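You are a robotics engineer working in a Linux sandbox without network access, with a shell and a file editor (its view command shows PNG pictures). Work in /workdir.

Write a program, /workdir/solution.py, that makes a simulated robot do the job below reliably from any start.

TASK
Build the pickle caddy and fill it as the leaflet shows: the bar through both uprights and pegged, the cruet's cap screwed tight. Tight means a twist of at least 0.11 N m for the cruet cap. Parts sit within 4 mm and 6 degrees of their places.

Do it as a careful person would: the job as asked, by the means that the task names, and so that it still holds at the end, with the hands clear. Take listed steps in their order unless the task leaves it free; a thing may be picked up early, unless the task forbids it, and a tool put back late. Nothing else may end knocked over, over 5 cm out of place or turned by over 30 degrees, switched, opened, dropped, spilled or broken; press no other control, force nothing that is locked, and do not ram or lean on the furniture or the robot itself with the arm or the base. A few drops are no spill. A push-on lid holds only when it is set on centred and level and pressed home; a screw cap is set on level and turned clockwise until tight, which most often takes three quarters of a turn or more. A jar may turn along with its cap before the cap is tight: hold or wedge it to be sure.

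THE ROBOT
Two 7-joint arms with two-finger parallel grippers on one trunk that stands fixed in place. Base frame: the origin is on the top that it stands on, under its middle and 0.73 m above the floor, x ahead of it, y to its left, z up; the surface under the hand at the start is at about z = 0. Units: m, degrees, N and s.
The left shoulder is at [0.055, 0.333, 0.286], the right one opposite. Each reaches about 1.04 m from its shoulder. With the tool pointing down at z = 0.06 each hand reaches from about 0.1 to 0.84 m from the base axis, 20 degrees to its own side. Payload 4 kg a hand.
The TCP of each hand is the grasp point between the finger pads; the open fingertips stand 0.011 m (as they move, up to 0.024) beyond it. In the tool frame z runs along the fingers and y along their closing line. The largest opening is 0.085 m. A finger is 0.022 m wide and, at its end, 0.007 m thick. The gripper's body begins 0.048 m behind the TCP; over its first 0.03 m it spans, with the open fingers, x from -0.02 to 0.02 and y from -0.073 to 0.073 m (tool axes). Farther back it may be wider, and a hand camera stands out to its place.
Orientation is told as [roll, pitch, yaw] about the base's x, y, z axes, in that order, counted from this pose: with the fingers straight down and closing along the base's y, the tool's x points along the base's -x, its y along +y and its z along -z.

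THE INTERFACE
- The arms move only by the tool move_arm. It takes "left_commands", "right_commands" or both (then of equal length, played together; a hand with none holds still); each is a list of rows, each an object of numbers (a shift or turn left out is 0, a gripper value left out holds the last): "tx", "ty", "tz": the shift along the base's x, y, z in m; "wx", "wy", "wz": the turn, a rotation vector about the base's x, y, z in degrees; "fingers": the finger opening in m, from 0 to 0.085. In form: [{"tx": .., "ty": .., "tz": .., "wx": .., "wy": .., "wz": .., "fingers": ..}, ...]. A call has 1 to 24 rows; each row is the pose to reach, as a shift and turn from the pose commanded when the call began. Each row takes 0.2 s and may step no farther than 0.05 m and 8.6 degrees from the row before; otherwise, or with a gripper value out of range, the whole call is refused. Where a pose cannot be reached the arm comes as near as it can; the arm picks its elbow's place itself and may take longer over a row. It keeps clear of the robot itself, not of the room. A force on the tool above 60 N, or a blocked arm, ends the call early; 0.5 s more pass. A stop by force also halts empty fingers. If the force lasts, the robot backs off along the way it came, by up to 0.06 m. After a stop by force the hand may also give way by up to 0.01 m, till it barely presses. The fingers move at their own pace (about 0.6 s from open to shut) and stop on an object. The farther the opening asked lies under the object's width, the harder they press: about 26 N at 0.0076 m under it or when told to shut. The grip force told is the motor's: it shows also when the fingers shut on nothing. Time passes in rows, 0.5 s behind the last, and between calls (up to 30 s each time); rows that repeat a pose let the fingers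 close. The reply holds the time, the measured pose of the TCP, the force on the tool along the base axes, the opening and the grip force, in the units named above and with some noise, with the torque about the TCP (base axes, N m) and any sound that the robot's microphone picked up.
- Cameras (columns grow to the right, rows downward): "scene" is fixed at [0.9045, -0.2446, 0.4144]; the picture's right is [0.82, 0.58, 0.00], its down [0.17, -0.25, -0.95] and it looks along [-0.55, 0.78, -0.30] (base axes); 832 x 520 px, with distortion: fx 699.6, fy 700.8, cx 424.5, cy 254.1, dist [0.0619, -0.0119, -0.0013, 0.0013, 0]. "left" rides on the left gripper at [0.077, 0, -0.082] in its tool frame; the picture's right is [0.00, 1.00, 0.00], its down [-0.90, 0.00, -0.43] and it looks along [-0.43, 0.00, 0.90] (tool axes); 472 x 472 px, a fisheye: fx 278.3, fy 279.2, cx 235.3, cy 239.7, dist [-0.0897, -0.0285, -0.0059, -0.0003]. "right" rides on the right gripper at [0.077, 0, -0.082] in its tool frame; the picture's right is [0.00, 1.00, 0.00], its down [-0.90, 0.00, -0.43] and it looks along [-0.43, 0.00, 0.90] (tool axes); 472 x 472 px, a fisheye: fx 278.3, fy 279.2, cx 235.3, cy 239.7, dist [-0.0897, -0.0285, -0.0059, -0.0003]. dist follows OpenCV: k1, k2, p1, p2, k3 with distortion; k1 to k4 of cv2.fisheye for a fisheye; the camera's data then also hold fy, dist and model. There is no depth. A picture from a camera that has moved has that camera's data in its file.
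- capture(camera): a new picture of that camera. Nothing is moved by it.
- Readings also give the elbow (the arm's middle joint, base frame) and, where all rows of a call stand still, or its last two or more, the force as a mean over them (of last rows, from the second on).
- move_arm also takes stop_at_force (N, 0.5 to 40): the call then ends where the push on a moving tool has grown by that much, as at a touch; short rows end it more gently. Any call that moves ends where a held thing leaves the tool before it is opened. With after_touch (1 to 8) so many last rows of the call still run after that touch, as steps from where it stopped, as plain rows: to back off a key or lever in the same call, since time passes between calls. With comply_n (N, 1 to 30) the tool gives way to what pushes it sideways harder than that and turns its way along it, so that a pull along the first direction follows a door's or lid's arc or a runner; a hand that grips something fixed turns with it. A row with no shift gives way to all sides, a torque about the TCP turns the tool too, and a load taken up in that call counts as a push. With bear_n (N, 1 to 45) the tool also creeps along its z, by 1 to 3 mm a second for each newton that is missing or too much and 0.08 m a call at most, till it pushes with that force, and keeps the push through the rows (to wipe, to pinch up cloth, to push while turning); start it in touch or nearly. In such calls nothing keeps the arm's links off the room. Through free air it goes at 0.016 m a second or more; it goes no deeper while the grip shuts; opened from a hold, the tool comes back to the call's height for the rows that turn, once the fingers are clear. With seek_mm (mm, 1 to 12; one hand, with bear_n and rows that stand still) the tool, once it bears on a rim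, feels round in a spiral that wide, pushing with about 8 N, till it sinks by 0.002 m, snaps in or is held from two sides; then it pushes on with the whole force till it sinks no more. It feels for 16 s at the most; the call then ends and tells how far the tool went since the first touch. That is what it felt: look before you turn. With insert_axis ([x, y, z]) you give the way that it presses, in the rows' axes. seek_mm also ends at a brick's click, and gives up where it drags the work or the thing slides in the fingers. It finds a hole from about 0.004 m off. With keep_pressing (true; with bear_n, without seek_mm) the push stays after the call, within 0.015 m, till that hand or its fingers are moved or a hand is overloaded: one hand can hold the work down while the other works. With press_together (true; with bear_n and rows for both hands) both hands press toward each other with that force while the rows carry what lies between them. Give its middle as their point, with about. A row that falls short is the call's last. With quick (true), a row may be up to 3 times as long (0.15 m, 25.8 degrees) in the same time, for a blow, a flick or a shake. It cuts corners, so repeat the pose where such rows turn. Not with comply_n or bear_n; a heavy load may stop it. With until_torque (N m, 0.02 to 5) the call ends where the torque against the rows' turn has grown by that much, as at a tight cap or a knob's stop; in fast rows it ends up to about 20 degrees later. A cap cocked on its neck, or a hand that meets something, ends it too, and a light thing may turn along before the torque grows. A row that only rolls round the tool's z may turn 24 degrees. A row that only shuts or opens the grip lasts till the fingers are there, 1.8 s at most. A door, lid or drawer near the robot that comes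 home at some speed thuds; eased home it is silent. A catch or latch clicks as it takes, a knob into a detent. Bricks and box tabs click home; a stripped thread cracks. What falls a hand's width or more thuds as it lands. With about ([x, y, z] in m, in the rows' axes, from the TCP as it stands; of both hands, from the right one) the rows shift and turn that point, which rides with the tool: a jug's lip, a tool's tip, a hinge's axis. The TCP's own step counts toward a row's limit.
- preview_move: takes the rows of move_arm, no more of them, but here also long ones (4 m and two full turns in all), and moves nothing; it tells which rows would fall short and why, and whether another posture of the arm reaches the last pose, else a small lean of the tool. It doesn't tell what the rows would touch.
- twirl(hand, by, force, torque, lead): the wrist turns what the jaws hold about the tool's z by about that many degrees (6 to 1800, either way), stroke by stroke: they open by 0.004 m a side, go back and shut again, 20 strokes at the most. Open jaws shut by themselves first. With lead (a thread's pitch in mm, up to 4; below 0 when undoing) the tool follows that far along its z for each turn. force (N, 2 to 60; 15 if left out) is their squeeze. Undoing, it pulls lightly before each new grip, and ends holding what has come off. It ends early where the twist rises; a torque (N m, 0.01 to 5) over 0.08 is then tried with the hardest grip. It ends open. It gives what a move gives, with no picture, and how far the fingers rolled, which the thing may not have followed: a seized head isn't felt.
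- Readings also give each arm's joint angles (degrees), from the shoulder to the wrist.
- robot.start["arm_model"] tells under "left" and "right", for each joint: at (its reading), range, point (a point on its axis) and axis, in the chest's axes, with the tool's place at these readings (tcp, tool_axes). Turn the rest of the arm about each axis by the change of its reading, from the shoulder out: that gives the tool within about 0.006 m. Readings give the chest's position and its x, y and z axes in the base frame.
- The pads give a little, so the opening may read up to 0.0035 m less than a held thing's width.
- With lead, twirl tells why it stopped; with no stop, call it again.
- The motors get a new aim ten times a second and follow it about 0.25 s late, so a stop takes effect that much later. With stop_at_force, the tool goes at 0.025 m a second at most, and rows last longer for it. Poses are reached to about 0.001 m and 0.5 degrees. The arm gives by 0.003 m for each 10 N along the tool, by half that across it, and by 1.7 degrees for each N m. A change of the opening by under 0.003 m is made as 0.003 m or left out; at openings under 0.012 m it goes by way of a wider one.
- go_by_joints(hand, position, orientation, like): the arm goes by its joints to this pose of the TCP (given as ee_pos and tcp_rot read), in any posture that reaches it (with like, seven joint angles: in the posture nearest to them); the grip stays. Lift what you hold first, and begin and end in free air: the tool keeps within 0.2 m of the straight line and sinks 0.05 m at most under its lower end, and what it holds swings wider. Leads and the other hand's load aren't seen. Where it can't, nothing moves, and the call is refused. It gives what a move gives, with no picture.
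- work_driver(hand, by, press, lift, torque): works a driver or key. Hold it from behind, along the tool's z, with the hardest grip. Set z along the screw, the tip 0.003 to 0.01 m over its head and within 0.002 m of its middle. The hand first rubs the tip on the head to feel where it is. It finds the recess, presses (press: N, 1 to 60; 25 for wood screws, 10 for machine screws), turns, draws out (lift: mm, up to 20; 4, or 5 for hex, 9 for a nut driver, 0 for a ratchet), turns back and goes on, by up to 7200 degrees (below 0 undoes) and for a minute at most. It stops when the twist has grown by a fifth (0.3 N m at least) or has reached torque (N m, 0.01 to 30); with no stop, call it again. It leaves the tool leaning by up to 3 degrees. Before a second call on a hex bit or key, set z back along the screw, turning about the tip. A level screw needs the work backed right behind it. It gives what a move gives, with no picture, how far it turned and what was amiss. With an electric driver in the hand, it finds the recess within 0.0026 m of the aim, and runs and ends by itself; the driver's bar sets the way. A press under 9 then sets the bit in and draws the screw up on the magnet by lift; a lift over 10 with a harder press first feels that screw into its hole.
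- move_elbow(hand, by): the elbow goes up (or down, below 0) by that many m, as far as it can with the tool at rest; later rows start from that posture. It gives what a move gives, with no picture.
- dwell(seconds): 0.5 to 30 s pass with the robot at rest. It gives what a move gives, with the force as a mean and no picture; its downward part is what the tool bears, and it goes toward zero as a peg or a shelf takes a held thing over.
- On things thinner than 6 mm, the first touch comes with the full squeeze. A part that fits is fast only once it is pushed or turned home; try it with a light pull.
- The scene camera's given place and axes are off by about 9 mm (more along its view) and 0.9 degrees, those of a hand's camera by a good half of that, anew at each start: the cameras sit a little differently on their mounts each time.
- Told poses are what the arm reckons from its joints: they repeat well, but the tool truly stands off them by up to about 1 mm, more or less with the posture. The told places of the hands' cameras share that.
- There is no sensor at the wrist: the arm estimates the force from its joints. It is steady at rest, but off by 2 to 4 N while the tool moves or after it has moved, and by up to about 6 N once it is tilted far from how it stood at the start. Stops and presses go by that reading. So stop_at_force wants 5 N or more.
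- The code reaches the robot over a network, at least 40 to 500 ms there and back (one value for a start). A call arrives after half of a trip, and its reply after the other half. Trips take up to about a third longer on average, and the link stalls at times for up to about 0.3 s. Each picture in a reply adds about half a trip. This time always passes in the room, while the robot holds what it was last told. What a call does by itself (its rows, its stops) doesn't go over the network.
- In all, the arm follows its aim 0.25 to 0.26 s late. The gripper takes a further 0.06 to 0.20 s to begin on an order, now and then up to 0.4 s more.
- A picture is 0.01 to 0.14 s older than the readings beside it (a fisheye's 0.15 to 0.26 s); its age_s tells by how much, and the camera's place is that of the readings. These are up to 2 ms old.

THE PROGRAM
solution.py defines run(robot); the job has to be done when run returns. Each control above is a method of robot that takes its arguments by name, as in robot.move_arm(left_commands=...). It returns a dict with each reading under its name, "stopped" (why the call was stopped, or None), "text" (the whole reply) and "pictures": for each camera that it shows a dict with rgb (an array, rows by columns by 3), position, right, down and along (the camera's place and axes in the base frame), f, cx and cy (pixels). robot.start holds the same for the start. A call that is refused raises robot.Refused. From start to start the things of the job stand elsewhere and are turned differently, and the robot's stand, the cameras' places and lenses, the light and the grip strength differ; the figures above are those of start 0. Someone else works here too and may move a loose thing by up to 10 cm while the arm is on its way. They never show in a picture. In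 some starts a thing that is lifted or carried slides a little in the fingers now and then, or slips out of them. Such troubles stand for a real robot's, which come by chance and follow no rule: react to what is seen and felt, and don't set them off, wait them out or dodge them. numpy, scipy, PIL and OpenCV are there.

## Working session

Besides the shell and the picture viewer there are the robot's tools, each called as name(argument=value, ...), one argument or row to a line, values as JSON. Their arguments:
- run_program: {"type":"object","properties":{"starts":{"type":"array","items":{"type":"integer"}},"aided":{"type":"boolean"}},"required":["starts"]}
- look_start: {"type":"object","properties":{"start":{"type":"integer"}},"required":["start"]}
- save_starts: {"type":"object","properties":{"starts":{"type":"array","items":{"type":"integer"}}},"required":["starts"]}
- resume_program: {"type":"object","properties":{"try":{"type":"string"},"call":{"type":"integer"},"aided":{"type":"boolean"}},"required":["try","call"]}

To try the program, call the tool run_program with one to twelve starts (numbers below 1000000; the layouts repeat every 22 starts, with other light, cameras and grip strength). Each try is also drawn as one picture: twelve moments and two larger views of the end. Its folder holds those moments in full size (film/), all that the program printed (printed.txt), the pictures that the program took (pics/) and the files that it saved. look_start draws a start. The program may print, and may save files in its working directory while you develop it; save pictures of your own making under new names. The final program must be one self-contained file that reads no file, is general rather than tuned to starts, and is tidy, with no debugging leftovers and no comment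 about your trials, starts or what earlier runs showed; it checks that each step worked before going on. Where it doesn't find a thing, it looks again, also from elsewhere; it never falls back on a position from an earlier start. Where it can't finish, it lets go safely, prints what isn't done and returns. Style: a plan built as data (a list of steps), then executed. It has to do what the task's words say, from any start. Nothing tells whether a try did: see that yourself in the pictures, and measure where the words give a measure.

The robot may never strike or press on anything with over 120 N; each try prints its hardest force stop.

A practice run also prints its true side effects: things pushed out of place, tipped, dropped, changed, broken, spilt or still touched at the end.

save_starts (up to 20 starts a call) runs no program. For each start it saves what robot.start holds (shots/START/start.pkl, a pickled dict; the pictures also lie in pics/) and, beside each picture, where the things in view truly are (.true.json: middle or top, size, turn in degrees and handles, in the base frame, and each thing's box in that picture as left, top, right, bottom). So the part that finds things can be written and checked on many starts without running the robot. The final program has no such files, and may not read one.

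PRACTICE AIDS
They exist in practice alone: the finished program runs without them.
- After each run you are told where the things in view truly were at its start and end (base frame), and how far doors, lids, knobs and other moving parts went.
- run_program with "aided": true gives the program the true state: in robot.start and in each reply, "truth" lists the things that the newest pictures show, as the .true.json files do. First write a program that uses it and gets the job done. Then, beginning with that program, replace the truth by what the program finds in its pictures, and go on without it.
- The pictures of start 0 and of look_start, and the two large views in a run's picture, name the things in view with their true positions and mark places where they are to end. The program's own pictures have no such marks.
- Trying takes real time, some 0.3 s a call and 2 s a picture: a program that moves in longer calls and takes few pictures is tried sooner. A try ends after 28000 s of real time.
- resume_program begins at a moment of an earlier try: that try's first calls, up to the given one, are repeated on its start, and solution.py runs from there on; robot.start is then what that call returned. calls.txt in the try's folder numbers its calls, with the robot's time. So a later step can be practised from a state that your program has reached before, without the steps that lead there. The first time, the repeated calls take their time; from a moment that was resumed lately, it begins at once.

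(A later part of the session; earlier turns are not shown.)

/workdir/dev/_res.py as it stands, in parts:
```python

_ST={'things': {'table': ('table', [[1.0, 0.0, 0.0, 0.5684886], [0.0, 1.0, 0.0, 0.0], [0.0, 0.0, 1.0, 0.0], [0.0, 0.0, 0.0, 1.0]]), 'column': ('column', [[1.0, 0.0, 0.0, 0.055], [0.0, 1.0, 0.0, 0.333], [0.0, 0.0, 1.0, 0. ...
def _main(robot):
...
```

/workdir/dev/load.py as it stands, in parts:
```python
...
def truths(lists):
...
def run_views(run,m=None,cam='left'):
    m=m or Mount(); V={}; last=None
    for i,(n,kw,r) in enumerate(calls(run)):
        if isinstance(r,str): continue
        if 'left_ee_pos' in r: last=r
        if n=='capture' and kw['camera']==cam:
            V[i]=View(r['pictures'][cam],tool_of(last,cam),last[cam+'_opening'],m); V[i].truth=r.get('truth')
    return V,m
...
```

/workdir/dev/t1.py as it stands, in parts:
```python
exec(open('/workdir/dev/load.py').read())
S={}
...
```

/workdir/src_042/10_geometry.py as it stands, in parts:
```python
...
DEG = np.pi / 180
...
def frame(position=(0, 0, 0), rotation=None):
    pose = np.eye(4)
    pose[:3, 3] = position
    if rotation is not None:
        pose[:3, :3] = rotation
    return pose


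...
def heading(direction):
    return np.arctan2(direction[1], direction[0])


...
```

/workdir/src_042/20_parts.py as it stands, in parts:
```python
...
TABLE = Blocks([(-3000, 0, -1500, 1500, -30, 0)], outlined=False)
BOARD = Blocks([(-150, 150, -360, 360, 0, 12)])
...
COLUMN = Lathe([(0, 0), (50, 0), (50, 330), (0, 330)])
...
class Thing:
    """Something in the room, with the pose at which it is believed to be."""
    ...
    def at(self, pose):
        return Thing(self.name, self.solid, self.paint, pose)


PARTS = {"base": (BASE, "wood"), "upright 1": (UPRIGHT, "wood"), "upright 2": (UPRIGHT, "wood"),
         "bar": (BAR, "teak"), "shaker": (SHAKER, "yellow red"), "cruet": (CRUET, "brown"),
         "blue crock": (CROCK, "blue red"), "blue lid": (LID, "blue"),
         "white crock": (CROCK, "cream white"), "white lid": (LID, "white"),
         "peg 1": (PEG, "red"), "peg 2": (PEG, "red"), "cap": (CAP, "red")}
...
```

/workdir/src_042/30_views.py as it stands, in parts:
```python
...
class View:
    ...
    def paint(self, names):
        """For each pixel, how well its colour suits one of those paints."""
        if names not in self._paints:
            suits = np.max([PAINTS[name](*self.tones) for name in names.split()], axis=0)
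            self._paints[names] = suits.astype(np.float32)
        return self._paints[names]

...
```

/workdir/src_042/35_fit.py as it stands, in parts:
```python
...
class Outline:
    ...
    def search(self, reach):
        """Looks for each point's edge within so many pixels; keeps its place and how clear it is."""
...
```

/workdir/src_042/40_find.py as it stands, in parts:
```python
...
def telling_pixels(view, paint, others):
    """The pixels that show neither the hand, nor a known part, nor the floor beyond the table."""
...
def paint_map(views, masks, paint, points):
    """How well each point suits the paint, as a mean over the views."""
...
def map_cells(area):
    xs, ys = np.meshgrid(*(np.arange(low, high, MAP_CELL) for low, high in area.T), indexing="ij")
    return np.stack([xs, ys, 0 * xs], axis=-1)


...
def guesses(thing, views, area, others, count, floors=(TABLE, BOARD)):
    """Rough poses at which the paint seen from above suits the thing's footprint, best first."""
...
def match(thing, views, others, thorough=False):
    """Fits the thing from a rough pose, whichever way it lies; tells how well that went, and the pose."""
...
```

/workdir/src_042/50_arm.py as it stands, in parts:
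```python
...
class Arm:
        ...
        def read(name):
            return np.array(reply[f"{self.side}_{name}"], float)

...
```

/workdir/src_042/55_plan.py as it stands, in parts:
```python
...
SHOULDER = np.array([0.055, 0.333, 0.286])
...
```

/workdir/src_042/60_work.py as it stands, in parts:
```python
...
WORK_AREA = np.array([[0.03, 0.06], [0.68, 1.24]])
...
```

View /workdir/runs/046_start161/film.png

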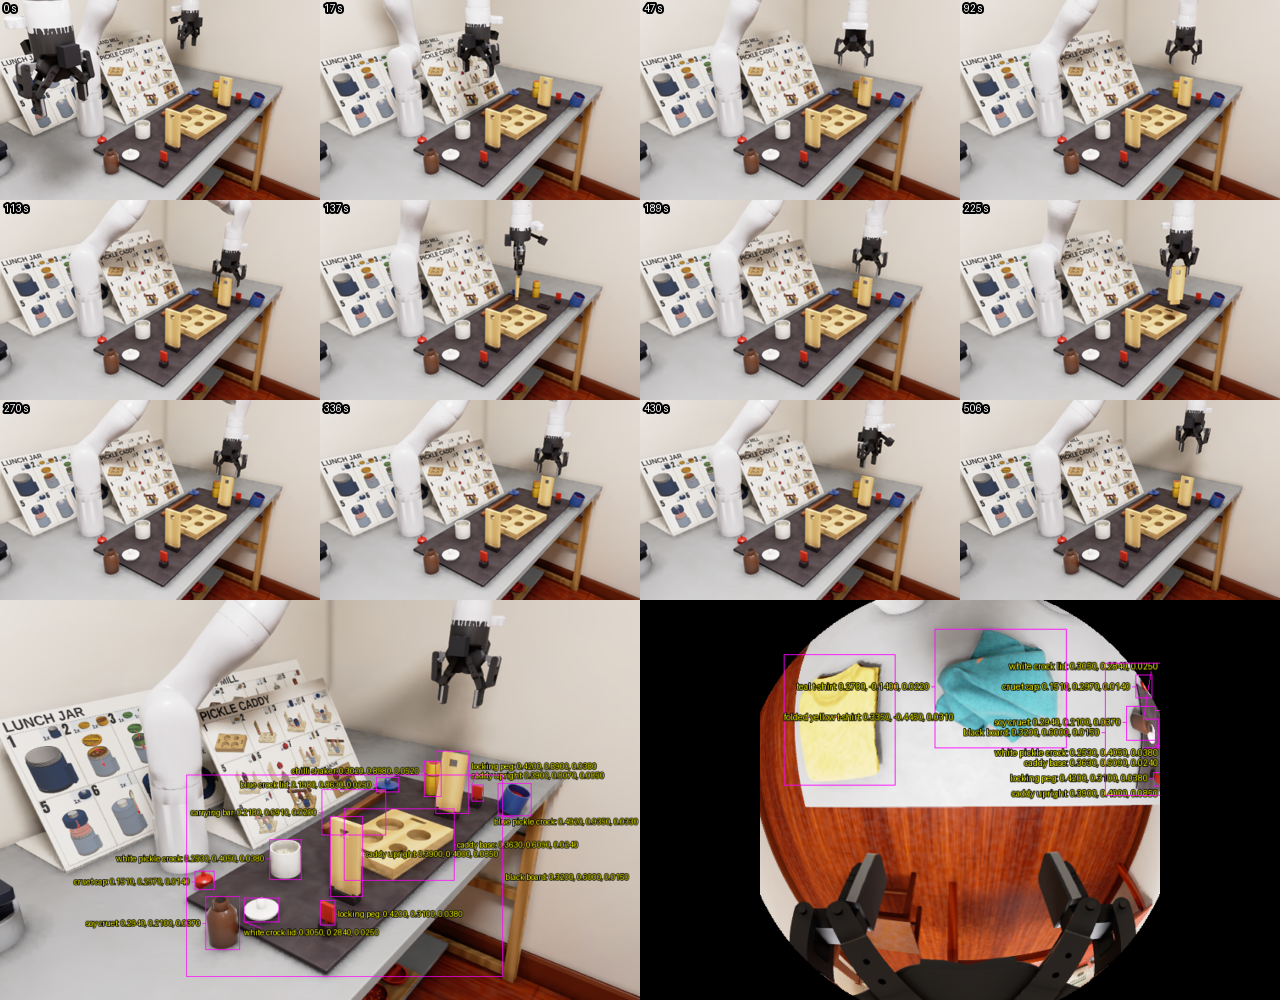

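```bash
cd /workdir; cat src/35_fit.py src/40_find.py
```

```text
# ---------------------------------------------------------------- fitting shapes to pictures

MOST_SWELL = 0.8


class Outline:
    """The edges of a thing that one view should show."""

    def __init__(self, view, thing, others=()):
        self.view, self.thing = view, thing
        eye = local(thing.pose, view.eye)
        pixel = norm(eye - thing.solid.middle) / view.focal[0]
        points, tangents = thing.solid.edges(eye, max(MM, 2 * pixel, thing.solid.radius / 70))
        for things, margin in (([], 0), ([thing], 0), (view.hand, 1.2 * MM), (others, 0.5 * MM + pixel)):
            placed = carry(thing.pose, points)
            keep = ~view.hidden(placed, things, margin) if things else view.shows(view.pixels(placed))
            points, tangents = points[keep], tangents[keep]
        sight = unit(points - eye)
        across = np.cross(tangents, sight)
        keep = norm(across) > 0.25
        self.points, sight, across = points[keep], sight[keep], unit(across[keep])
        ahead, behind = (thing.solid.cuts(self.points + side * 1.5 * pixel * across, sight, -1, 1) for side in (1, -1))
        self.rim = ahead != behind
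        self.outward = np.where((ahead & ~behind)[:, None], -across, across)
        self.swell = 0.0

    def __len__(self):
        return len(self.points)

    def search(self, reach):
        """Looks for each point's edge within so many pixels; keeps its place and how clear it is."""
        view, pose = self.view, self.thing.pose
        pixels = view.pixels(carry(pose, self.points))
        self.normals = unit(view.pixels(carry(pose, self.points + MM * self.outward)) - pixels)
        pixels = pixels + self.swell * self.rim[:, None] * self.normals
        steps = np.arange(-reach - 3, reach + 3.1, 0.5)
        lines = pixels[:, None] + steps[:, None] * self.normals[:, None]
        beside = self.normals[:, None, ::-1] * (0.8, -0.8)
        shades = (sample(view.shades, lines + beside) + sample(view.shades, lines - beside)) / 2
        slope = norm(shades[:, 2:] - shades[:, :-2])
        strength = slope[:, 5:-5]
        peaks = (strength >= slope[:, 4:-6]) & (strength > slope[:, 6:-4])
        paint = sample(view.paint(self.thing.paint), lines)
        within, beyond = (paint[:, :-12] + paint[:, 2:-10]) / 2, (paint[:, 12:] + paint[:, 10:-2]) / 2
        suits = np.where(self.rim[:, None], within * (1 - 0.55 * beyond), 0.7 * np.maximum(within, beyond))
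        clear = peaks * strength ** 2 / (strength ** 2 + 0.025 ** 2) * (0.2 + 0.8 * suits)
        favour = (0.6 + 0.4 * strength / (strength + 0.1)) * np.exp(-0.7 * (steps[6:-6] / reach) ** 2)
        rows, chosen = np.arange(len(self)), np.argmax(clear * favour, axis=1)
        a, b, c = (slope[rows, chosen + 5 + k] for k in (-1, 0, 1))
        self.offsets = steps[chosen + 6] + 0.25 * np.clip((c - a) / np.maximum(2 * b - a - c, 1e-9), -2, 2)
        self.found = pixels + self.offsets[:, None] * self.normals
        self.clear = clear[rows, chosen]

    def equations(self, spread_px):
        """Weighted misses, and how they change with the thing's pose, its rim's swell and the camera's mount."""
        view, camera = self.view, self.view.pose
        placed = carry(self.thing.pose, self.points)
        seen = local(camera, placed)
        pixels = view.lens_pixels(seen)
        slopes = np.stack([np.sum((view.lens_pixels(seen + 1e-5 * axis) - pixels) * self.normals, axis=1) / 1e-5
                           for axis in (X, Y, Z)], axis=1)
        misses = np.sum((self.found - pixels) * self.normals, axis=1) - self.swell * self.rim
        weights = np.sqrt(self.clear / (1 + (misses / spread_px) ** 2) ** 2)
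        outer = slopes @ camera[:3, :3].T
        changes = np.c_[outer, np.cross(placed - self.thing.centre, outer), self.rim, -slopes, -np.cross(seen, slopes)]
        return weights * misses, weights[:, None] * changes


@dataclass
class Belief:
    """How far a thing may lie from a pose: shifts (mm) of its middle or of a pivot, and turns (degrees)."""
    pose: np.ndarray
    shifts: tuple = (20, 20, 20)
    turns: tuple = (30, 30, 30)
    axes: np.ndarray = field(default_factory=lambda: np.eye(3))
    pivot: np.ndarray = None

    def equations(self, thing):
        pivot = carry(self.pose, thing.solid.middle) if self.pivot is None else self.pivot
        moved = carry(thing.pose, local(self.pose, pivot))
        misses = np.r_[pivot - moved, turn_vector(self.pose[:3, :3] @ thing.pose[:3, :3].T)]
        changes = np.eye(6)
        changes[:3, 3:] = np.cross(np.eye(3), moved - thing.centre).T
        leeway = np.r_[np.multiply(self.shifts, MM), np.multiply(self.turns, DEG)]
        weights = np.kron(np.eye(2), self.axes.T) / leeway[:, None]
        return weights @ misses, weights @ changes


def fit(thing, views, belief=None, others=(), reaches=(6, 4, 2.5, 2), mount=None):
    """Moves the thing (and the mount, if given) till its edges lie on those in the views.

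    Glare makes a bright thing look a little larger than it is, so its rim may swell or shrink.
    """
    belief, swell = belief or Belief(thing.pose), 0.0
    for number, reach in enumerate(reaches):
        if number == 0 or reaches[number - 1] > 2.6:
            outlines = [o for o in (Outline(view, thing, others) for view in views) if len(o) > 3]
        for outline in outlines:
            outline.swell = swell
            outline.search(reach)
        for _ in range(2):
            misses, changes = belief.equations(thing)
            equations = [(misses, np.c_[changes, np.zeros((6, 7))]), ([-swell * reach], reach * np.eye(13)[6:7])]
            equations += [outline.equations(0.45 * reach) for outline in outlines]
            if mount is not None:
                leeway = np.repeat([5 * MM, DEG], 3)
                equations.append((-np.r_[mount.offset[:3, 3], turn_vector(mount.offset[:3, :3])] / leeway,
                                  np.eye(13)[7:] / leeway[:, None]))
            misses, changes = (np.concatenate(part) for part in zip(*equations))
            step = np.linalg.lstsq(changes[:, :7 if mount is None else 13], misses, rcond=None)[0]
            thing.pose = shifted(turned(thing.pose, turn(step[3:6]), thing.centre), step[:3])
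            swell = float(np.clip(swell + step[6], -MOST_SWELL, MOST_SWELL))
            for outline in outlines:
                outline.swell = swell
            if mount is not None:
                mount.offset = mount.offset @ frame(step[7:10], turn(step[10:]))
    return agreement(outlines)


def best(results):
    """Of results that begin with a score, the one that scores highest."""
    return max(results, key=lambda result: result[0])


def agreement(outlines):
    """The share of the outlines' points that lie on a fitting edge; inner edges count less."""
    met, total = 0.0, 8.0
    for outline in outlines:
        outline.search(2)
        weights = np.where(outline.rim, 1.0, 0.35)
        met += np.sum(weights * np.minimum(outline.clear / 0.55, 1) * np.exp(-(outline.offsets / 1.1) ** 2))
        total += weights.sum()
    return met / total


def marks_facing(thing, eye):
    """The thing's marks that face the eye: where each is, its paint, and how squarely it faces."""
    marks = [(carry(thing.pose, np.multiply(point, MM)), thing.pose[:3, :3] @ facing, paint)
             for point, facing, paint in MARKS.get(thing.solid, ())]
    marks = [(point, paint, facing @ unit(eye - point)) for point, facing, paint in marks]
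    return [mark for mark in marks if mark[2] > 0.3]


def wrong_marks(thing, views, others):
    """The share of the thing's marks in sight that do not show their paint."""
    wrong, total = 0.0, 0.1
    for view in views:
        for point, paint, squareness in marks_facing(thing, view.eye):
            pixel = view.pixels(point[None])
            if view.shows(pixel)[0] and not view.hidden(point[None], view.hand + others, MM)[0]:
                wrong += squareness ** 2 * (1 - sample(view.paint(paint), pixel)[0])
                total += squareness ** 2
    return wrong / total


# ---------------------------------------------------------------- finding things

MAP_CELL = 3 * MM
BASE_AREA = np.array([[-0.12], [0.12]])


def ground(points, others):
    """The height of what lies under the points: the table, the board or the base."""
    height = np.zeros(points.shape[:-1])
    for slab in (other for other in others if other.solid in (BOARD, BASE)):
        over = np.all(np.abs(local(slab.pose, points)[..., :2]) < slab.solid.high[:2], axis=-1)
        height[over] = np.maximum(height[over], slab.pose[2, 3] + slab.solid.high[2])
    return height


def settled(solid, rotations, spot, others):
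    """For each rotation, the pose in which the solid touches the ground with its middle over the spot."""
    middle = solid.skin.mean(axis=0)
    points = np.einsum("kij,nj->kni", rotations, solid.skin - middle) + (spot[0], spot[1], 0)
    heights = (ground(points, others) - points[..., 2]).max(axis=1)
    return [frame((spot[0], spot[1], z) - rotation @ middle, rotation) for z, rotation in zip(heights, rotations)]


def landed(thing, others):
    """The pose in which the thing ends if it falls straight down."""
    pose, fall = thing.pose, -2 * MM * Z
    while pose[2, 3] > 0 and gaps(carry(pose, thing.solid.skin) + fall, others).min() > -1.5 * MM:
        pose = shifted(pose, fall)
    return pose


def propped(solid, rotation, spot, others):
    """The lowest pose of a flat solid over the spot, where it may lean on an edge."""
    leans = np.array(list(itertools.product(np.arange(-16, 17, 2), np.arange(-16, 17, 2), [0])))
    poses = settled(solid, Rotation.from_rotvec(leans * DEG).as_matrix() @ rotation, spot, others)
    return min(poses, key=lambda pose: carry(pose, solid.skin.mean(axis=0))[2])


def plain_rests(solid):
    """The poses in which a solid stands or lies on the board."""
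    if solid is BOARD:
        return [frame()]
    rotations = [np.eye(3)]
    if solid in (CRUET, SHAKER, UPRIGHT, PEG):
        rotations.append(turn(90 * DEG * Y))
    return [shifted(pose, BOARD_TOP * Z) for pose in settled(solid, np.array(rotations), (0, 0), [])]


def round_rests(solid, spot, others):
    """The poses in which a round solid over that spot tips no further."""
    poses = []
    for yaw in spread(0, np.pi, 18 * DEG):
        rotations = Rotation.from_rotvec(np.radians(np.arange(0, 360, 6))[:, None] * level(yaw)).as_matrix()
        ring = settled(solid, rotations, spot, others)
        heights = np.array([carry(pose, solid.skin.mean(axis=0))[2] for pose in ring])
        lowest = np.min([np.roll(heights, k) for k in (-2, -1, 1, 2)], axis=0)
        poses += [pose for pose, stays in zip(ring, heights < lowest + 0.3 * MM) if stays]
    return poses


def telling_pixels(view, paint, others):
    """The pixels that show neither the hand, nor a known part, nor the floor beyond the table."""
    mask = view.past_hand.copy()
    for other in others:
        if other.solid is TABLE:
            mask *= 1 - view.paint("brown red") * (view.table_x > other.pose[0, 3] - 2 * MM)
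        elif other.solid is BASE and other.paint != paint:
            continue
        elif other.name in PARTS and (other.centre - view.eye) @ view.pose[:3, 2] > 50 * MM:
            cv2.fillConvexPoly(mask, view.hull(other.skin), 0)
    return mask


def paint_map(views, masks, paint, points):
    """How well each point suits the paint, as a mean over the views."""
    total, weight = 0.0, 2.0
    for view, mask in zip(views, masks):
        pixels = view.pixels(points)
        seen = view.shows(pixels) * sample(mask, pixels) / np.maximum(norm(points - view.eye), 0.3) ** 2
        total, weight = total + seen * sample(view.paint(paint), pixels), weight + seen
    return (total / weight).astype(np.float32)


def map_cells(area):
    xs, ys = np.meshgrid(*(np.arange(low, high, MAP_CELL) for low, high in area.T), indexing="ij")
    return np.stack([xs, ys, 0 * xs], axis=-1)


def table_edge(views, board):
    """The x at which the grey of the table ends in front of the board."""
    cells = map_cells(board.centre[:2] + np.array([[0.16, -0.36], [0.4, 0.36]]))
    grey = np.median(paint_map(views, [view.past_hand for view in views], "grey", cells), axis=1)
    return cells[np.argmax(np.cumsum(grey - 0.5)), 0, 0]


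def leaflet_pose(views, board):
    """Where the leaflet leans behind the board, whose edge must not be taken for its foot."""
    def trial(behind, aside):
        foot = board.centre * (1, 1, 0) + (-behind * MM, aside * MM, 0)
        leaflet = Thing("leaflet", LEAFLET, "grey", frame(foot, turn(LEAFLET_SLOPE * Y)))
        score = fit(leaflet, views, at_rest(leaflet), (), (9, 6, 4, 2.5, 2))
        return score - 0.2 * (board.distance(leaflet.pose[:3, 3]) < 12 * MM), leaflet.pose

    return best(trial(behind, aside) for behind in (170, 185, 200) for aside in range(-150, 151, 25))[1]


def footprint_kernel(points):
    """Weights that reward paint just within the points' hull and punish it just outside."""
    half = int(norm(points).max() / MAP_CELL) + 7
    inside = np.zeros((2 * half + 1, 2 * half + 1), np.uint8)
    hull = cv2.convexHull(np.rint(16 * (points[:, ::-1] / MAP_CELL + half)).astype(np.int32))
    cv2.fillConvexPoly(inside, hull, 1, shift=4)
    brush = cv2.getStructuringElement(cv2.MORPH_ELLIPSE, (11, 11))
    outer, inner = cv2.dilate(inside, brush) - inside, inside - cv2.erode(inside, brush)
    return (inner / inner.sum() - 0.85 * outer / outer.sum()).astype(np.float32)


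def guesses(thing, views, area, others, count, floors=(TABLE, BOARD)):
    """Rough poses at which the paint seen from above suits the thing's footprint, best first."""
    cells, masks = map_cells(area), [telling_pixels(view, thing.paint, others) for view in views]
    cells[..., 2] = np.maximum(ground(cells, [other for other in others if other.solid in floors]) - BOARD_TOP, 0)
    solid, found = thing.solid, []
    for rest in plain_rests(solid):
        skin = carry(rest, solid.skin)
        low, high = np.percentile(skin[:, 2], (50, 85))
        image = np.minimum(*(paint_map(views, masks, thing.paint, cells + height * Z) for height in (low, high)))
        outline = skin[(skin[:, 2] > low - 15 * MM) & (skin[:, 2] < high + 15 * MM)]
        step = min(30 * DEG, 8 * MM / norm(outline[:, :2]).max())
        yaws = np.arange(-np.pi / 2, np.pi / 2, step)
        if solid.round and tilt_of(rest) < DEG:
            yaws = yaws[:1]
        scores = np.array([cv2.filter2D(image, -1, footprint_kernel((outline @ turn(yaw * Z).T)[:, :2]),
                                        borderType=cv2.BORDER_REPLICATE) for yaw in yaws])
        peaks = scores.max(axis=0)
        if solid in RACKS and tilt_of(rest) < DEG:  # it stands only in a rack, and the racks are on the board
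            peaks *= ground(cells, others) > 0
        for other in (other for other in others if other.solid not in floors):
            near = norm((cells - other.centre)[..., :2]) < other.solid.radius + 30 * MM
            peaks[near] *= other.distance(cells[near] + low * Z) > 0.7 * solid.high[:2].min()
        for _ in range(count):
            cell = np.unravel_index(peaks.argmax(), peaks.shape)
            found.append((peaks[cell], frame(cells[cell], turn(yaws[scores[:, cell[0], cell[1]].argmax()] * Z)) @ rest))
            peaks[norm(cells - cells[cell]) < min(solid.radius * 1.3, 60 * MM)] = 0
    found.sort(key=lambda guess: -guess[0])
    return [pose for score, pose in found[:count] if score > max(0.06, 0.4 * found[0][0])]


def outline_guesses(thing, views, base, count=12):
    """Rough poses on the base at which the edges seen there suit the outline of a flat thing, whatever its paint."""
    rest = shifted(plain_rests(thing.solid)[-1], BASE.high[2] * Z)
    outline = carry(rest, thing.solid.lines[0])
    outline = outline[outline[:, 2] > outline[:, 2].max() - MM]
    cells, half = map_cells(base.centre[:2] + BASE_AREA), int(norm(outline[:, :2]).max() / MAP_CELL) + 1
    image, found = paint_map(views, [view.past_hand for view in views], "edge", cells + outline[0, 2] * Z), []
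    for yaw in spread(0, 2 * np.pi, 3 * DEG):
        spots = (outline @ turn(yaw * Z).T)[:, :2] / MAP_CELL
        kernel = np.histogram2d(*spots.T, bins=np.arange(-half - 0.5, half + 1))[0]
        scores = cv2.filter2D(image, -1, kernel - cv2.GaussianBlur(kernel, (0, 0), 2), borderType=cv2.BORDER_CONSTANT)
        found.append((scores.max(), frame(cells.reshape(-1, 3)[scores.argmax()], turn(yaw * Z)) @ rest))
    return [pose for _, pose in sorted(found, key=lambda guess: -guess[0])[:count]]


def best_views(views, point, count=4):
    """The nearest views that show the point."""
    def shows(view):
        pixel = view.pixels(point[None])
        return view.shows(pixel)[0] and sample(view.past_hand, pixel)[0] > 0.5

    return sorted(filter(shows, views), key=lambda view: norm(view.eye - point))[:count]


class Cover:
    """Tells for a pose how well a thing's silhouettes cover its paint and nothing else."""

    def __init__(self, thing, views, others):
        self.thing, self.views, self.images = thing, views, []
        for view in views:
            paint, distance = view.paint(thing.paint), norm(thing.centre - view.eye)
            image = (paint - 0.45) * view.past_hand
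            for other in others:
                if other.name in PARTS and (other.centre - view.eye) @ view.pose[:3, 2] > 30 * MM:
                    within = cv2.fillConvexPoly(np.zeros_like(paint), view.hull(other.skin), 1) > 0
                    if within.any() and paint[within].mean() > 0.5:
                        image[within] = 0
            self.images.append(image * distance ** 2)

    def __call__(self, pose):
        total, points = 0.0, carry(pose, self.thing.solid.skin[::3])
        for view, image in zip(self.views, self.images):
            hull = view.hull(points)
            left, top = np.maximum(hull.min(axis=0)[0], 0)
            right, bottom = hull.max(axis=0)[0] + 1
            patch = image[top:max(bottom, top), left:max(right, left)]
            if patch.size:
                total += np.sum(patch * cv2.fillConvexPoly(np.zeros_like(patch), hull - (left, top), 1))
        return total

    def slid(self, pose):
        """The pose, shifted over the ground to where it covers best."""
        for step in np.array([8, 6, 4, 2.5, 1.5]) * MM:
            pose = max([pose] + [shifted(pose, step * level(way)) for way in spread(0, 2 * np.pi, 61 * DEG)], key=self)
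        return pose

    def freed(self, pose):
        """The pose, shifted and turned in any way to where it covers best."""
        solid, score = self.thing.solid, self(pose)
        for step in np.array([12, 12, 8, 8, 8, 5, 5, 5, 3, 3, 3, 2, 2]) * MM:
            for way in np.vstack([np.eye(6), -np.eye(6)]) * step:
                trial = shifted(turned(pose, turn(way[3:] / solid.radius), carry(pose, solid.middle)), way[:3])
                score, pose = best([(score, pose), (self(trial), trial)])
        return pose


def ways_to_lie(thing, views, others, thorough):
    """The poses near the thing's rough one that are worth a close fit."""
    solid, middle = thing.solid, thing.solid.skin.mean(axis=0)
    spot = carry(thing.pose, middle)
    if solid is BOARD:
        return [thing.pose]
    cover = Cover(thing, views, others)
    if not solid.round:
        yaws = (0, 180) if solid is BASE or tilt_of(thing.pose) > DEG else (0, 60, 120) if solid is PEG else (0,)
        rotations = np.array([turn(yaw * DEG * Z) @ thing.pose[:3, :3] for yaw in yaws])
        if solid is BAR:
            rotations = np.array([turn(heading(thing.pose[:3, 0]) * Z) @ turn(roll * DEG * X) for roll in (0, 90)])
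        poses = settled(solid, rotations, spot, [other for other in others if other.solid is BOARD])
        if solid in RACKS and tilt_of(thing.pose) > 45 * DEG:
            poses += [cover.slid(propped(solid, rotation, spot, others)) for rotation in rotations]
        elif solid is UPRIGHT:
            poses += [shifted(poses[0], aside * MM * poses[0][:3, 0]) for aside in (-6, 6)]
        return poses
    spot = carry(cover.slid(frame((spot[0], spot[1], ground(spot[None], others)[0]))), middle)
    chosen = [frame((spot[0], spot[1], ground(spot[None], others)[0]))]
    rests = sorted(round_rests(solid, spot, others), key=cover, reverse=True)
    count, fineness = (20, 0.4 * DEG) if thorough else (2, DEG)
    for low, high, apart in ((5, 45, 12), (45, 110, 50), (110, 181, 40))[:2 if solid in (CROCK, CRUET) else 3]:
        kind = []
        for pose in (pose for pose in rests if low < tilt_of(pose) / DEG < high):
            if len(kind) < count and all(angle_between(pose[:3, 2], other[:3, 2]) > apart * fineness for other in kind):
                kind.append(pose)
        chosen += kind + [pose @ frame(2 * middle, turn(np.pi * X)) for pose in kind if solid is SHAKER and low == 45]
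    return chosen[:1] + [cover.slid(pose) for pose in chosen[1:]]


def at_rest(thing):
    """How far a thing that rests in about this pose may differ from it."""
    if thing.solid in (BASE, BOARD, LEAFLET, BAR):
        return Belief(thing.pose, (20, 20, 0.01), (0.01, 0.01, 10))
    if not thing.solid.round and tilt_of(thing.pose) < 3 * DEG:
        return Belief(turned(thing.pose, swing(thing.pose[:3, 2], Z), thing.centre), (8, 8, 0.2), (0.4, 0.4, 15))
    if not thing.solid.round and abs(thing.pose[2, 0]) > np.cos(1.5 * DEG):
        return Belief(thing.pose, (8, 8, 0.2), (0.4, 0.4, 15))
    if tilt_of(thing.pose) < DEG or (abs(tilt_of(thing.pose) - 90 * DEG) < DEG and thing.solid in (CRUET, SHAKER)):
        return Belief(thing.pose, (8, 8, 0.05), (0.02, 0.02, 15))
    return Belief(thing.pose, (8, 8, 1.5), (5, 5, 15))


def match(thing, views, others, thorough=False):
    """Fits the thing from a rough pose, whichever way it lies; tells how well that went, and the pose."""
    def doubt(trial):
        twins = [other.centre for other in others if (other.solid, other.paint) == (thing.solid, thing.paint)]
        return 0.25 * wrong_marks(trial, views, others) + any(norm(twin - trial.centre) < 10 * MM for twin in twins)

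    reaches = (9, 6, 4, 2.5, 2)
    if thing.solid not in (BASE, BOARD):
        views, reaches = best_views(views, thing.centre), (6, 4, 2.5, 2)
    trials = [thing.at(pose) for pose in ways_to_lie(thing, views, others, thorough)]
    results = [(fit(trial, views, at_rest(trial), others, reaches) - doubt(trial), trial.pose) for trial in trials]
    return max(results, key=lambda result: result[0] - 0.04 * (tilt_of(result[1]) > DEG) - 0.03 * tilt_of(result[1]))


def search(thing, views, others, area, count=3, thorough=False):
    """Fits of the thing in the area, as pairs of how well it fits and its pose, best first."""
    results = [match(thing.at(pose), views, others, thorough) for pose in guesses(thing, views, area, others, count)]
    return sorted(results, key=lambda result: -result[0])


def search_base(thing, views, others, base):
    """Fits of the thing where it may have come to rest on the base."""
    if thing.paint != base.paint:
        poses = guesses(thing, views, base.centre[:2] + BASE_AREA, others, 2, (TABLE, BOARD, BASE))
        poses = [pose for pose in poses if base.distance(pose[:3, 3]) < 25 * MM]
        return [match(thing.at(pose), views, others, True) for pose in poses]
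    middle = thing.solid.skin.mean(axis=0)
    trials = [thing.at(propped(thing.solid, pose[:3, :3], carry(pose, middle), others))
              for pose in outline_guesses(thing, views, base)]
    return [(fit(trial, views, at_rest(trial), others), trial.pose) for trial in trials]


def tumbled(thing, views, others):
    """Fits a thing that may lean on anything and be turned in any way; tells how well that went, and the pose."""
    solid, cover, starts, results = thing.solid, Cover(thing, views, others), [], []
    centre = carry(cover.freed(thing.pose), solid.middle)
    poses = [frame(centre - rotation @ solid.middle, rotation) for rotation in Rotation.random(600, 0).as_matrix()]
    poses = [pose for pose in poses if solid not in (CROCK, CRUET) or tilt_of(pose) < 100 * DEG]
    for pose in [thing.pose] + sorted(poses, key=cover, reverse=True):
        angles = (gap_between(aligned(thing.at(pose), other), pose)[1] for other in starts)
        if len(starts) < 24 and all(angle > 25 * DEG for angle in angles):
            starts.append(pose)
    for pose in starts:
        trial = thing.at(cover.freed(pose))
        score = fit(trial, views, Belief(trial.pose, (8, 8, 8), (15, 15, 15)), others, (8, 6, 4, 2.5, 2))
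        unfounded = abs(gaps(trial.skin, others).min())
        score -= 0.25 * wrong_marks(trial, views, others) + 0.3 * ramp(unfounded, 2 * MM, 10 * MM)
        edges = sum(len(Outline(view, trial, others)) for view in views)
        results.append(((score - 0.25) * np.sqrt(edges) - 0.3 * tilt_of(trial.pose), (score, trial.pose)))
    return best(results)[1]


def search_bar(thing, views, others, bar):
    """Fits the thing where it may have come to rest on top of the caddy."""
    cells = np.array(list(itertools.product(spread(-125, 125, 4), spread(-26, 26, 4), spread(10, 46, 4)))) * MM
    cells = carry(bar.pose, cells)
    cells = cells[np.all([other.distance(cells) > (12 * MM if other.solid is PEG else 0) for other in others], axis=0)]
    image = paint_map(views, [view.past_hand for view in views], thing.paint, cells)
    centre = cells[image >= 0.85 * image.max()].mean(axis=0)
    return tumbled(thing.at(frame(centre - thing.solid.middle)), best_views(views, centre), others)


def missing(thing, view, others):
    """Whether the view shows none of the thing's paint where the thing should be in plain sight."""
    points = carry(thing.pose, thing.solid.skin[::max(1, len(thing.solid.skin) // 60)])
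    points = points[view.shows(view.pixels(points)) & (norm(points - view.eye) < 0.45)]
    pixels = view.pixels(points[~view.hidden(points, view.hand + others, 3 * MM)])
    return len(pixels) > 35 and sample(view.paint(thing.paint), pixels).mean() < 0.1
```

```bash
cd /workdir; cat src/30_views.py src/20_parts.py; cat dev/load.py; ls dev
```

```text
# ---------------------------------------------------------------- pictures

def ramp(value, zero, one):
    return np.clip((value - zero) / (one - zero), 0, 1)


def band(value, a, b, c, d):
    return ramp(value, a, b) * ramp(value, d, c)


# How well a pixel suits each paint, by its hue (degrees), saturation and value.
PAINTS = {
    "red": lambda h, s, v: band(h, -22, -12, 9, 14) * ramp(s, 0.35, 0.55) * ramp(v, 0.12, 0.25),
    "brown": lambda h, s, v: band(h, 2, 9, 28, 36) * ramp(s, 0.2, 0.36) * band(v, 0.04, 0.1, 0.75, 0.95),
    "teak": lambda h, s, v: band(h, 8, 14, 30, 35) * ramp(s, 0.28, 0.42) * ramp(v, 0.15, 0.3),
    "wood": lambda h, s, v: band(h, 24, 31, 62, 72) * band(s, 0.1, 0.2, 0.74, 0.86) * ramp(v, 0.2, 0.35),
    "yellow": lambda h, s, v: band(h, 28, 36, 60, 70) * ramp(s, 0.58, 0.72) * ramp(v, 0.15, 0.3),
    "blue": lambda h, s, v: band(h, -165, -152, -122, -108) * ramp(s, 0.25, 0.42) * ramp(v, 0.05, 0.12),
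    "cream": lambda h, s, v: band(h, 10, 28, 65, 90) * band(s, 0.03, 0.07, 0.26, 0.34) * ramp(v, 0.3, 0.5),
    "white": lambda h, s, v: ramp(s, 0.18, 0.11) * ramp(v, 0.85, 1.2),
    "grey": lambda h, s, v: ramp(s, 0.4, 0.25),
    "dark": lambda h, s, v: ramp(v, 0.45, 0.25),
    "black": lambda h, s, v: ramp(s, 0.45, 0.3) * ramp(v, 0.75, 0.55),
    "edge": lambda h, s, v: ramp(cv2.morphologyEx(v - s, cv2.MORPH_GRADIENT, np.ones((3, 3))), 0.03, 0.12),
}


class Mount:
    """How the hand camera truly sits, against where it is told to sit."""

    def __init__(self):
        self.offset = np.eye(4)


class View:
    """One picture of the hand camera."""

    def __init__(self, picture, tool, opening, mount):
        axes = Rotation.from_matrix(np.array([picture["right"], picture["down"], picture["along"]]).T)
        self.told, self.mount, self.tool = frame(picture["position"], axes.as_matrix()), mount, tool
        self.focal = np.array([picture["f"], picture["fy"]])
        self.middle = np.array([picture["cx"], picture["cy"]])
        self.lens = np.r_[1, picture["dist"]]
        boxes = hand_boxes(opening)
        self.hand = [Thing("hand", Blocks(part, outlined=False), pose=tool)
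                     for part in (boxes[0:4:2], boxes[1:4:2], boxes[4:14:2], boxes[5:14:2], boxes[14:15])]
        self.rgb = np.asarray(picture["rgb"], np.uint8)
        smooth = cv2.GaussianBlur(self.rgb.astype(np.float32), (0, 0), 0.7)
        smooth = smooth / self._table_colour(smooth)
        hue, sat, light = cv2.split(cv2.cvtColor(smooth, cv2.COLOR_RGB2HSV))
        self.tones = (hue + 180) % 360 - 180, sat, light
        red, green, blue = cv2.split(smooth)
        self.shades = cv2.merge([(red + green + blue) / 3, 0.8 * (red - green), 0.6 * (green - blue)])
        self._paints = {}
        self.past_hand = np.ones(self.rgb.shape[:2], np.float32)
        for box in boxes[:15]:
            corners = np.array(list(itertools.product(*np.reshape(box, (3, 2))))) * MM
            cv2.fillConvexPoly(self.past_hand, self.hull(carry(tool, corners)), 0)
        self.past_hand = cv2.erode(self.past_hand, np.ones((15, 15)))

    @staticmethod
    def _table_colour(image):
        pixels = image[:image.shape[0] * 2 // 3:3, ::3].reshape(-1, 3)
        top = pixels.max(axis=1)
        grey = pixels[(top - pixels.min(axis=1) < 0.2 * top) & (top > 110) & (top < 250)]
        if len(grey) < 100:
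            return np.full(3, 200, np.float32)
        cast = np.median(grey / grey.mean(axis=1, keepdims=True), axis=0)
        return (cast * max(160, np.percentile(grey.mean(axis=1), 65))).astype(np.float32)

    @property
    def pose(self):
        return self.told @ self.mount.offset

    @property
    def eye(self):
        return self.pose[:3, 3]

    def paint(self, names):
        """For each pixel, how well its colour suits one of those paints."""
        if names not in self._paints:
            suits = np.max([PAINTS[name](*self.tones) for name in names.split()], axis=0)
            self._paints[names] = suits.astype(np.float32)
        return self._paints[names]

    def _bend(self, angle):
        return angle * np.polynomial.polynomial.polyval(angle * angle, self.lens)

    def lens_pixels(self, seen):
        off_axis = np.maximum(np.hypot(seen[..., 0], seen[..., 1]), 1e-9)
        angle = np.arctan2(off_axis, seen[..., 2])
        bent = self._bend(np.minimum(angle, 1.15)) + np.maximum(angle - 1.15, 0)
        return seen[..., :2] * (bent / off_axis)[..., None] * self.focal + self.middle

    def pixels(self, points):
        return self.lens_pixels(local(self.pose, points))

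    def hull(self, points):
        return cv2.convexHull(np.rint(self.pixels(points)).astype(np.int32))

    def rays(self, pixels):
        flat = (np.asarray(pixels, float) - self.middle) / self.focal
        angles = np.linspace(0, 1.15, 200)
        angle = np.interp(norm(flat), self._bend(angles), angles)[..., None]
        return np.concatenate([unit(flat) * np.sin(angle), np.cos(angle)], axis=-1) @ self.pose[:3, :3].T

    def table_x(self):
        """For each pixel, the x at which its ray meets the table's level."""
        rays = self.rays(np.indices(self.rgb.shape[1::-1]).T)
        return self.eye[0] - rays[..., 0] * self.eye[2] / np.minimum(rays[..., 2], -0.05)

    def shows(self, pixels):
        size = np.array(self.rgb.shape[1::-1])
        return np.all((pixels > 4) & (pixels < size - 5), axis=-1) & (norm((pixels - self.middle) / self.focal) < 0.88)

    def hidden(self, points, things, margin=0.0):
        """Which points lie behind one of the things, or within the margin of doing so."""
        result = np.zeros(len(points), bool)
        for thing in things:
            starts, eye = local(thing.pose, points), local(thing.pose, self.eye)
            sights = eye - starts
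            result |= thing.solid.cuts(starts, unit(sights), MM + 2 * margin, norm(sights), 0.15 * MM - margin)
        return result


def sample(image, pixels):
    """The image's values at an array of pixel positions."""
    flat = np.asarray(pixels, np.float32).reshape(-1, pixels.shape[-2], 2)
    values = cv2.remap(image, flat, None, cv2.INTER_LINEAR, borderMode=cv2.BORDER_REPLICATE)
    return values.reshape(pixels.shape[:-1] + image.shape[2:])


# ---------------------------------------------------------------- the parts (sizes in mm)

BOARD_TOP = 12 * MM
WELLS = {"cruet": (-36, 36, 23.7, 6), "shaker": (36, 36, 17.7, 6),
         "white crock": (-36, -35, 28.7, 6), "blue crock": (36, -35, 28.7, 6)}
SLOT_X, PEG_X, WINDOW_Z = 88, 100, 124.5

BASE = Blocks([(-105, 105, -75, 75, 0, 24)],
              [(x - 5.3, x + 5.3, -18.3, 18.3, 6, 30) for x in (-SLOT_X, SLOT_X)], list(WELLS.values()))
UPRIGHT = Blocks([(-5, 5, -28, 28, 18, 146), (-5, 5, -18, 18, 0, 18)],
                 [(-9, 9, -8.5, 8.5, WINDOW_Z - 8.5, WINDOW_Z + 8.5)])
PEG = Blocks([(-3.5, 3.5, -12, 12, 22, 52), (-3.5, 3.5, -3.5, 3.5, 0, 22)])
BAR = Blocks([(-122, 122, -8, 8, -8, 8), (-125, 125, -6.3, 6.3, -6.3, 6.3)],
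             [(x - 4.1, x + 4.1, -4.1, 4.1, -12, 12) for x in (-PEG_X, PEG_X)])
UNDER_BAR = Blocks([(-125, 125, -8, 8, -140, 0)])
CROCK = Lathe([(0, 0), (28, 0), (28, 52), (24.5, 52), (24.5, 30), (0, 30)])
LID = Lathe([(0, 0), (24.5, 0), (24.5, 6), (28, 7.3), (28, 8.5), (14, 12), (7.8, 12), (7.8, 22), (6.2, 26), (0, 26)])
CRUET = Lathe([(0, 0), (23, 0), (23, 50), (14, 60), (10.6, 60), (10.6, 74), (8, 74), (8, 73), (0, 73)])
CAP = Lathe([(0, 12), (12, 12), (12, 0), (16, 0), (16, 14), (14, 17), (9, 19), (3.5, 20), (2.5, 28), (0, 28)])
SHAKER = Lathe([(0, 0), (17, 0), (17, 49.5), (17.3, 49.5), (17.3, 52.5), (17, 52.5), (17, 78), (13, 78),
                (13, 80), (0, 80)])
TABLE = Blocks([(-3000, 0, -1500, 1500, -30, 0)], outlined=False)
BOARD = Blocks([(-150, 150, -360, 360, 0, 12)])
LEAFLET = Blocks([(-328, 0, -210, 210, -2, 0)])
LEAFLET_SLOPE = 54 * DEG
LEAFLET_STAND = Blocks([(-328, 0, -210, 210, -190, 0)])
COLUMN = Lathe([(0, 0), (50, 0), (50, 330), (0, 330)])
RACKS = {UPRIGHT: Blocks([(-11, 11, -24, 24, 0, 16)], [(-5.5, 5.5, -18.5, 18.5, -9, 30)]),
         PEG: Blocks([(-9, 9, -9, 9, 0, 18)], [(-4, 4, -4, 4, -9, 30)])}

# Spots whose paint tells which way round a part lies: the point, the way it faces, and the paint.
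MARKS = {SHAKER: [((x, y, z), facing, paint) for x, y in ((9, 0), (-9, 0), (0, 9), (0, -9), (0, 0))
                  for z, facing, paint in ((80, Z, "red"), (0, -Z, "yellow dark"))],
         BAR: [(x * X + 8 * facing, facing, paint) for x in (-PEG_X, PEG_X)
               for facing, paint in ((Z, "dark"), (-Z, "dark"), (Y, "teak"), (-Y, "teak"))]}


@dataclass(eq=False)
class Thing:
    """Something in the room, with the pose at which it is believed to be."""
    name: str
    solid: Solid
    paint: str = None
    pose: np.ndarray = None

    @property
    def centre(self):
        return carry(self.pose, self.solid.middle)

    @property
    def skin(self):
        return carry(self.pose, self.solid.skin)

    def distance(self, points):
        return self.solid.distance(local(self.pose, points))

    def at(self, pose):
        return Thing(self.name, self.solid, self.paint, pose)


PARTS = {"base": (BASE, "wood"), "upright 1": (UPRIGHT, "wood"), "upright 2": (UPRIGHT, "wood"),
         "bar": (BAR, "teak"), "shaker": (SHAKER, "yellow red"), "cruet": (CRUET, "brown"),
         "blue crock": (CROCK, "blue red"), "blue lid": (LID, "blue"),
         "white crock": (CROCK, "cream white"), "white lid": (LID, "white"),
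         "peg 1": (PEG, "red"), "peg 2": (PEG, "red"), "cap": (CAP, "red")}


# ---------------------------------------------------------------- the hand (tool axes, mm)

CAMERA_PLACE = np.array([77, 0, -82]) * MM


def fingertip(opening):
    """How far the fingertips stand beyond the TCP."""
    return np.sqrt((57 * MM) ** 2 - (opening / 2 - 4.9 * MM) ** 2) - 32.3 * MM


def hand_boxes(opening):
    """The hand as boxes: first the two pads and the two fingers, then links, body, cameras and wrist."""
    half, tip = opening / 2 / MM, fingertip(opening) / MM
    knuckle_y, knuckle_z = np.interp(half, (0, 25, 42.5), (63, 69, 69)), np.interp(half, (0, 42.5), (-63, -92))
    one_side = [(-11, 11, half, half + 7, tip - 38, tip), (-11, 11, half + 7, half + 13, tip - 38, tip - 5),
                (-15, 15, half + 1, half + 20, tip - 45, tip - 36), (-15, 15, half + 1, half + 33, tip - 54, tip - 42)]
    for t in (0.17, 0.5, 0.83):
        z = tip - 50 + t * (knuckle_z - tip + 50)
        outer = half + 33 + min(1, t + 0.17) * (knuckle_y - half - 33)
        inner = max(0, half + 1 - (t + 0.17) * half * 1.1)
        one_side.append((-19, 19, inner, max(outer, half + 33), z - 9, z + 9))
    both = [b for x0, x1, y0, y1, z0, z1 in one_side for b in ((x0, x1, y0, y1, z0, z1), (x0, x1, -y1, -y0, z0, z1))]
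    return both + [(-17, 17, -30, 30, -100, -48), (-36, 36, -38, 38, -165, -98), (-56, -30, -20, 20, -122, -82),
                   (62, 98, -14, 14, -118, -82), (35, 76, -46, 46, -168, -130), (-44, 44, -44, 44, -250, -165),
                   (-60, 60, -60, 60, -370, -250)]


import glob,pickle,sys,json,time,os
sys.path.insert(0,'/workdir/dev')
from v import sheet,grid
exec(''.join(open(f).read() for f in sorted(glob.glob('/workdir/src/[0-9]*.py'))))
def tool_of(r,side='left'):
    return frame(r[side+'_ee_pos'],Rotation.from_euler('xyz',r[side+'_tcp_rot'],degrees=True).as_matrix()@np.diag([-1.,1,-1]))
TN={'caddy base':'base','white pickle crock':'white crock','blue pickle crock':'blue crock','soy cruet':'cruet','chilli shaker':'shaker','caddy upright':'upright','locking peg':'peg','carrying bar':'bar','white crock lid':'white lid','blue crock lid':'blue lid','cruet cap':'cap','pickle caddy leaflet':'leaflet','black board':'board'}
def truths(lists):
    T={}
    for L in lists:
        for t in L or []:
            if t['name'] in TN: T[(TN[t['name']],round(t['centre'][1],1) if TN[t['name']] in('upright','peg') else 0)]=t
    out={}
    for (n,_),t in sorted(T.items()):
        if n in('upright','peg'): n=n+(' 2' if n+' 1' in out else ' 1')
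        out[n]=t
    return out
def true_thing(n,t):
    s,p=PARTS[n]; R=turn(Z*t['yaw']*DEG)
    return Thing(n,s,p,frame(np.array(t['centre'])-R@s.middle,R))
def survey_data(s):
    d=pickle.load(open(glob.glob(f'/workdir/runs/007_start{s}/log.pkl')[0],'rb')); m=Mount()
    V=[View(l['pic'],tool_of(l['read']),l['read']['left_opening'],m) for l in d['log']]
    return V,m,truths([d['start']['truth']]+[l['truth'] for l in d['log']])
SURV=[1,2,3,4,6,7,9,10,11,12,13,17]
def draw(v,things,box=None,scale=4,others=True,focus=None):
    im=cv2.resize(v.rgb,None,fx=scale,fy=scale,interpolation=cv2.INTER_CUBIC)
    for t in things:
        o=Outline(v,t,[x for x in things if x is not t] if others else [])
        if len(o):
            for p,r in zip(v.pixels(carry(t.pose,o.points)),o.rim): cv2.circle(im,tuple(np.rint((p+0.5)*scale-0.5).astype(int)),1,(0,255,0) if r else (0,255,255),-1)
    if box:
        c=v.pixels(things[0].centre if focus is None else focus)*scale; h=box*scale//2
        im=cv2.copyMakeBorder(im,2*h,2*h,2*h,2*h,0); c=np.clip(c,-h,472*scale+h).astype(int)+2*h
        im=im[c[1]-h:c[1]+h,c[0]-h:c[0]+h]
    return im
def calls(run):
    f=open(sorted(glob.glob(f'/workdir/runs/{run}*/calls.pkl'))[0],'rb'); out=[]
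    while True:
        try: out.append(pickle.load(f))
        except Exception: return out
def run_views(run,m=None,cam='left'):
    m=m or Mount(); V={}; last=None
    for i,(n,kw,r) in enumerate(calls(run)):
        if isinstance(r,str): continue
        if 'left_ee_pos' in r: last=r
        if n=='capture' and kw['camera']==cam:
            V[i]=View(r['pictures'][cam],tool_of(last,cam),last[cam+'_opening'],m); V[i].truth=r.get('truth')
    return V,m
def states(run):
    f=open(sorted(glob.glob(f'/workdir/runs/{run}*/states.pkl'))[0],'rb'); out={}
    while True:
        try: k,v=pickle.load(f); out[k]=v
        except EOFError: return out
def things_of(st):
    out={}
    for k,(n,p) in st['things'].items():
        so,pa=PARTS[n] if n in PARTS else ({'table':TABLE,'column':COLUMN,'board':BOARD,'leaflet':LEAFLET_STAND}.get(n) or RACKS[PARTS[k[8:]][0]],'black')
        out[k]=Thing(n,so,pa,np.array(p))
    return out
class Run:
    def __init__(s,run):
        s.C=calls(run); s.S=states(run); s.m=Mount(); s.caps=[i for i,c in enumerate(s.C) if c[0]=='capture']; s.m.offset=s.S[s.caps[-1]]['mount']
    def view(s,i):
        r=s.C[i][2]; last=s.C[i-1][2]; v=View(r['pictures']['left'],tool_of(last),last['left_opening'],s.m); v.truth=r.get('truth'); return v
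    def things(s,i): return things_of(s.S[i])
    def after(s,i): return things_of(s.S[s.caps[min(s.caps.index(i)+1,len(s.caps)-1)]])
    def truth(s,i,t):
        c=[x for x in s.C[i][2].get('truth') or [] if TN.get(x['name'])==t.name.rstrip(' 12')]
        return min(c,key=lambda x:norm(t.centre-x['centre'])) if c else None
_res.py
a1.py
a2.py
calls.py
capexp.py
dragtest.py
drop.py
e1.py
e2.py
e3.py
e4.py
e5.py
e6.py
e7.py
e8.py
ehead.py
load.py
look459.py
m1.py
m2.py
m3.py
m4.py
mini.py
mkcap.py
mkloads.py
mkres.py
mkwedge.py
pegdrop.py
pegdrop2.py
pegstrip.py
prev.py
rec.py
show.py
sl.py
slides.py
solution_042.py
stats.py
sub.py
t1.py
t10.py
t11.py
t12.py
t13.py
t14.py
t15.py
t16.py
t17.py
t18.py
t19.py
t2.py
t20.py
t21.py
t22.py
t23.py
t3.py
t30.py
t31.py
t32.py
t33.py
t34.py
t35.py
t36.py
t37.py
t38.py
t39.py
t4.py
t40.py
t41.py
t42.py
t43.py
t44.py
t45.py
t46.py
t47.py
t48.py
t49.py
t5.py
t50.py
t51.py
t52.py
t53.py
t54.py
t55.py
t56.py
t57.py
t58.py
t59.py
t5h.py
t60.py
t61.py
t62.py
t7.py
t8.py
t9.py
tl.py
trace.py
v.py
v1.py
wedge.py
x1.py
```

```bash
cd /workdir; export OMP_NUM_THREADS=1 OPENBLAS_NUM_THREADS=1; nproc; cat > dev/t63.py <<'E'
exec(open('/workdir/dev/load.py').read())
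run=sys.argv[1]
V,m=run_views(run); ks=sorted(V)[:11]; views=[V[k] for k in ks[:8]]
T=truths([V[k].truth for k in ks]); print(T['base'])
things={"table": Thing("table", TABLE, pose=frame(2 * X)),"column": Thing("column", COLUMN, pose=frame(SHOULDER * (1, 1, 0))),"right column": Thing("column", COLUMN, pose=frame(SHOULDER * (1, -1, 0)))}
board, base = Thing("board", BOARD, "black"), Thing("base", *PARTS["base"])
r=search(board,views,list(things.values()),WORK_AREA,1); board.pose=r[0][1]; print('board',r[0][0],board.centre); things['board']=board
for p in guesses(base,views,WORK_AREA,list(things.values()),4):
    s,q=match(base.at(p),views,list(things.values()))
    print('guess',np.round(p[:3,3],3),round(heading(p[:3,0])/DEG),'->',round(s,2),np.round(q[:3,3],3),round(heading(q[:3,0])/DEG))
cells=map_cells(WORK_AREA); masks=[telling_pixels(v,'wood',list(things.values())) for v in views]
im=paint_map(views,masks,'wood',cells+0.036*Z)
ims=[v.rgb for v in views]+[V[k].rgb for k in ks[8:]]
pm=[np.repeat((v.paint('wood')*255).astype(np.uint8)[...,None],3,2) for v in views]
big=np.vstack([np.hstack([ims[1],ims[5],ims[9]]),np.hstack([pm[1],pm[5],cv2.resize(np.repeat((im*255).astype(np.uint8)[...,None],3,2),(472,472))])])
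cv2.imwrite('/workdir/dev/o63.png',big[...,::-1])
E
python3 dev/t63.py 046_start161
```

```text
1
{'name': 'caddy base', 'centre': [0.363, 0.609, 0.024], 'size': [0.21, 0.15, 0.024], 'yaw': -95.0, 'tilt': 0, 'foot_top_z': [0.012, 0.036]}
board 0.26752915274217837 [0.32245709 0.60028324 0.00599939]
guess [0.393 0.641 0.012] -5 -> 0.15 [0.395 0.642 0.012] 175
guess [0.305 0.671 0.012] -48 -> 0.12 [0.305 0.671 0.012] -48
guess [0.383 0.581 0.012] -51 -> 0.12 [0.384 0.583 0.012] 130
guess [0.368 0.729 0.012] -86 -> 0.1 [0.368 0.729 0.012] -89
```

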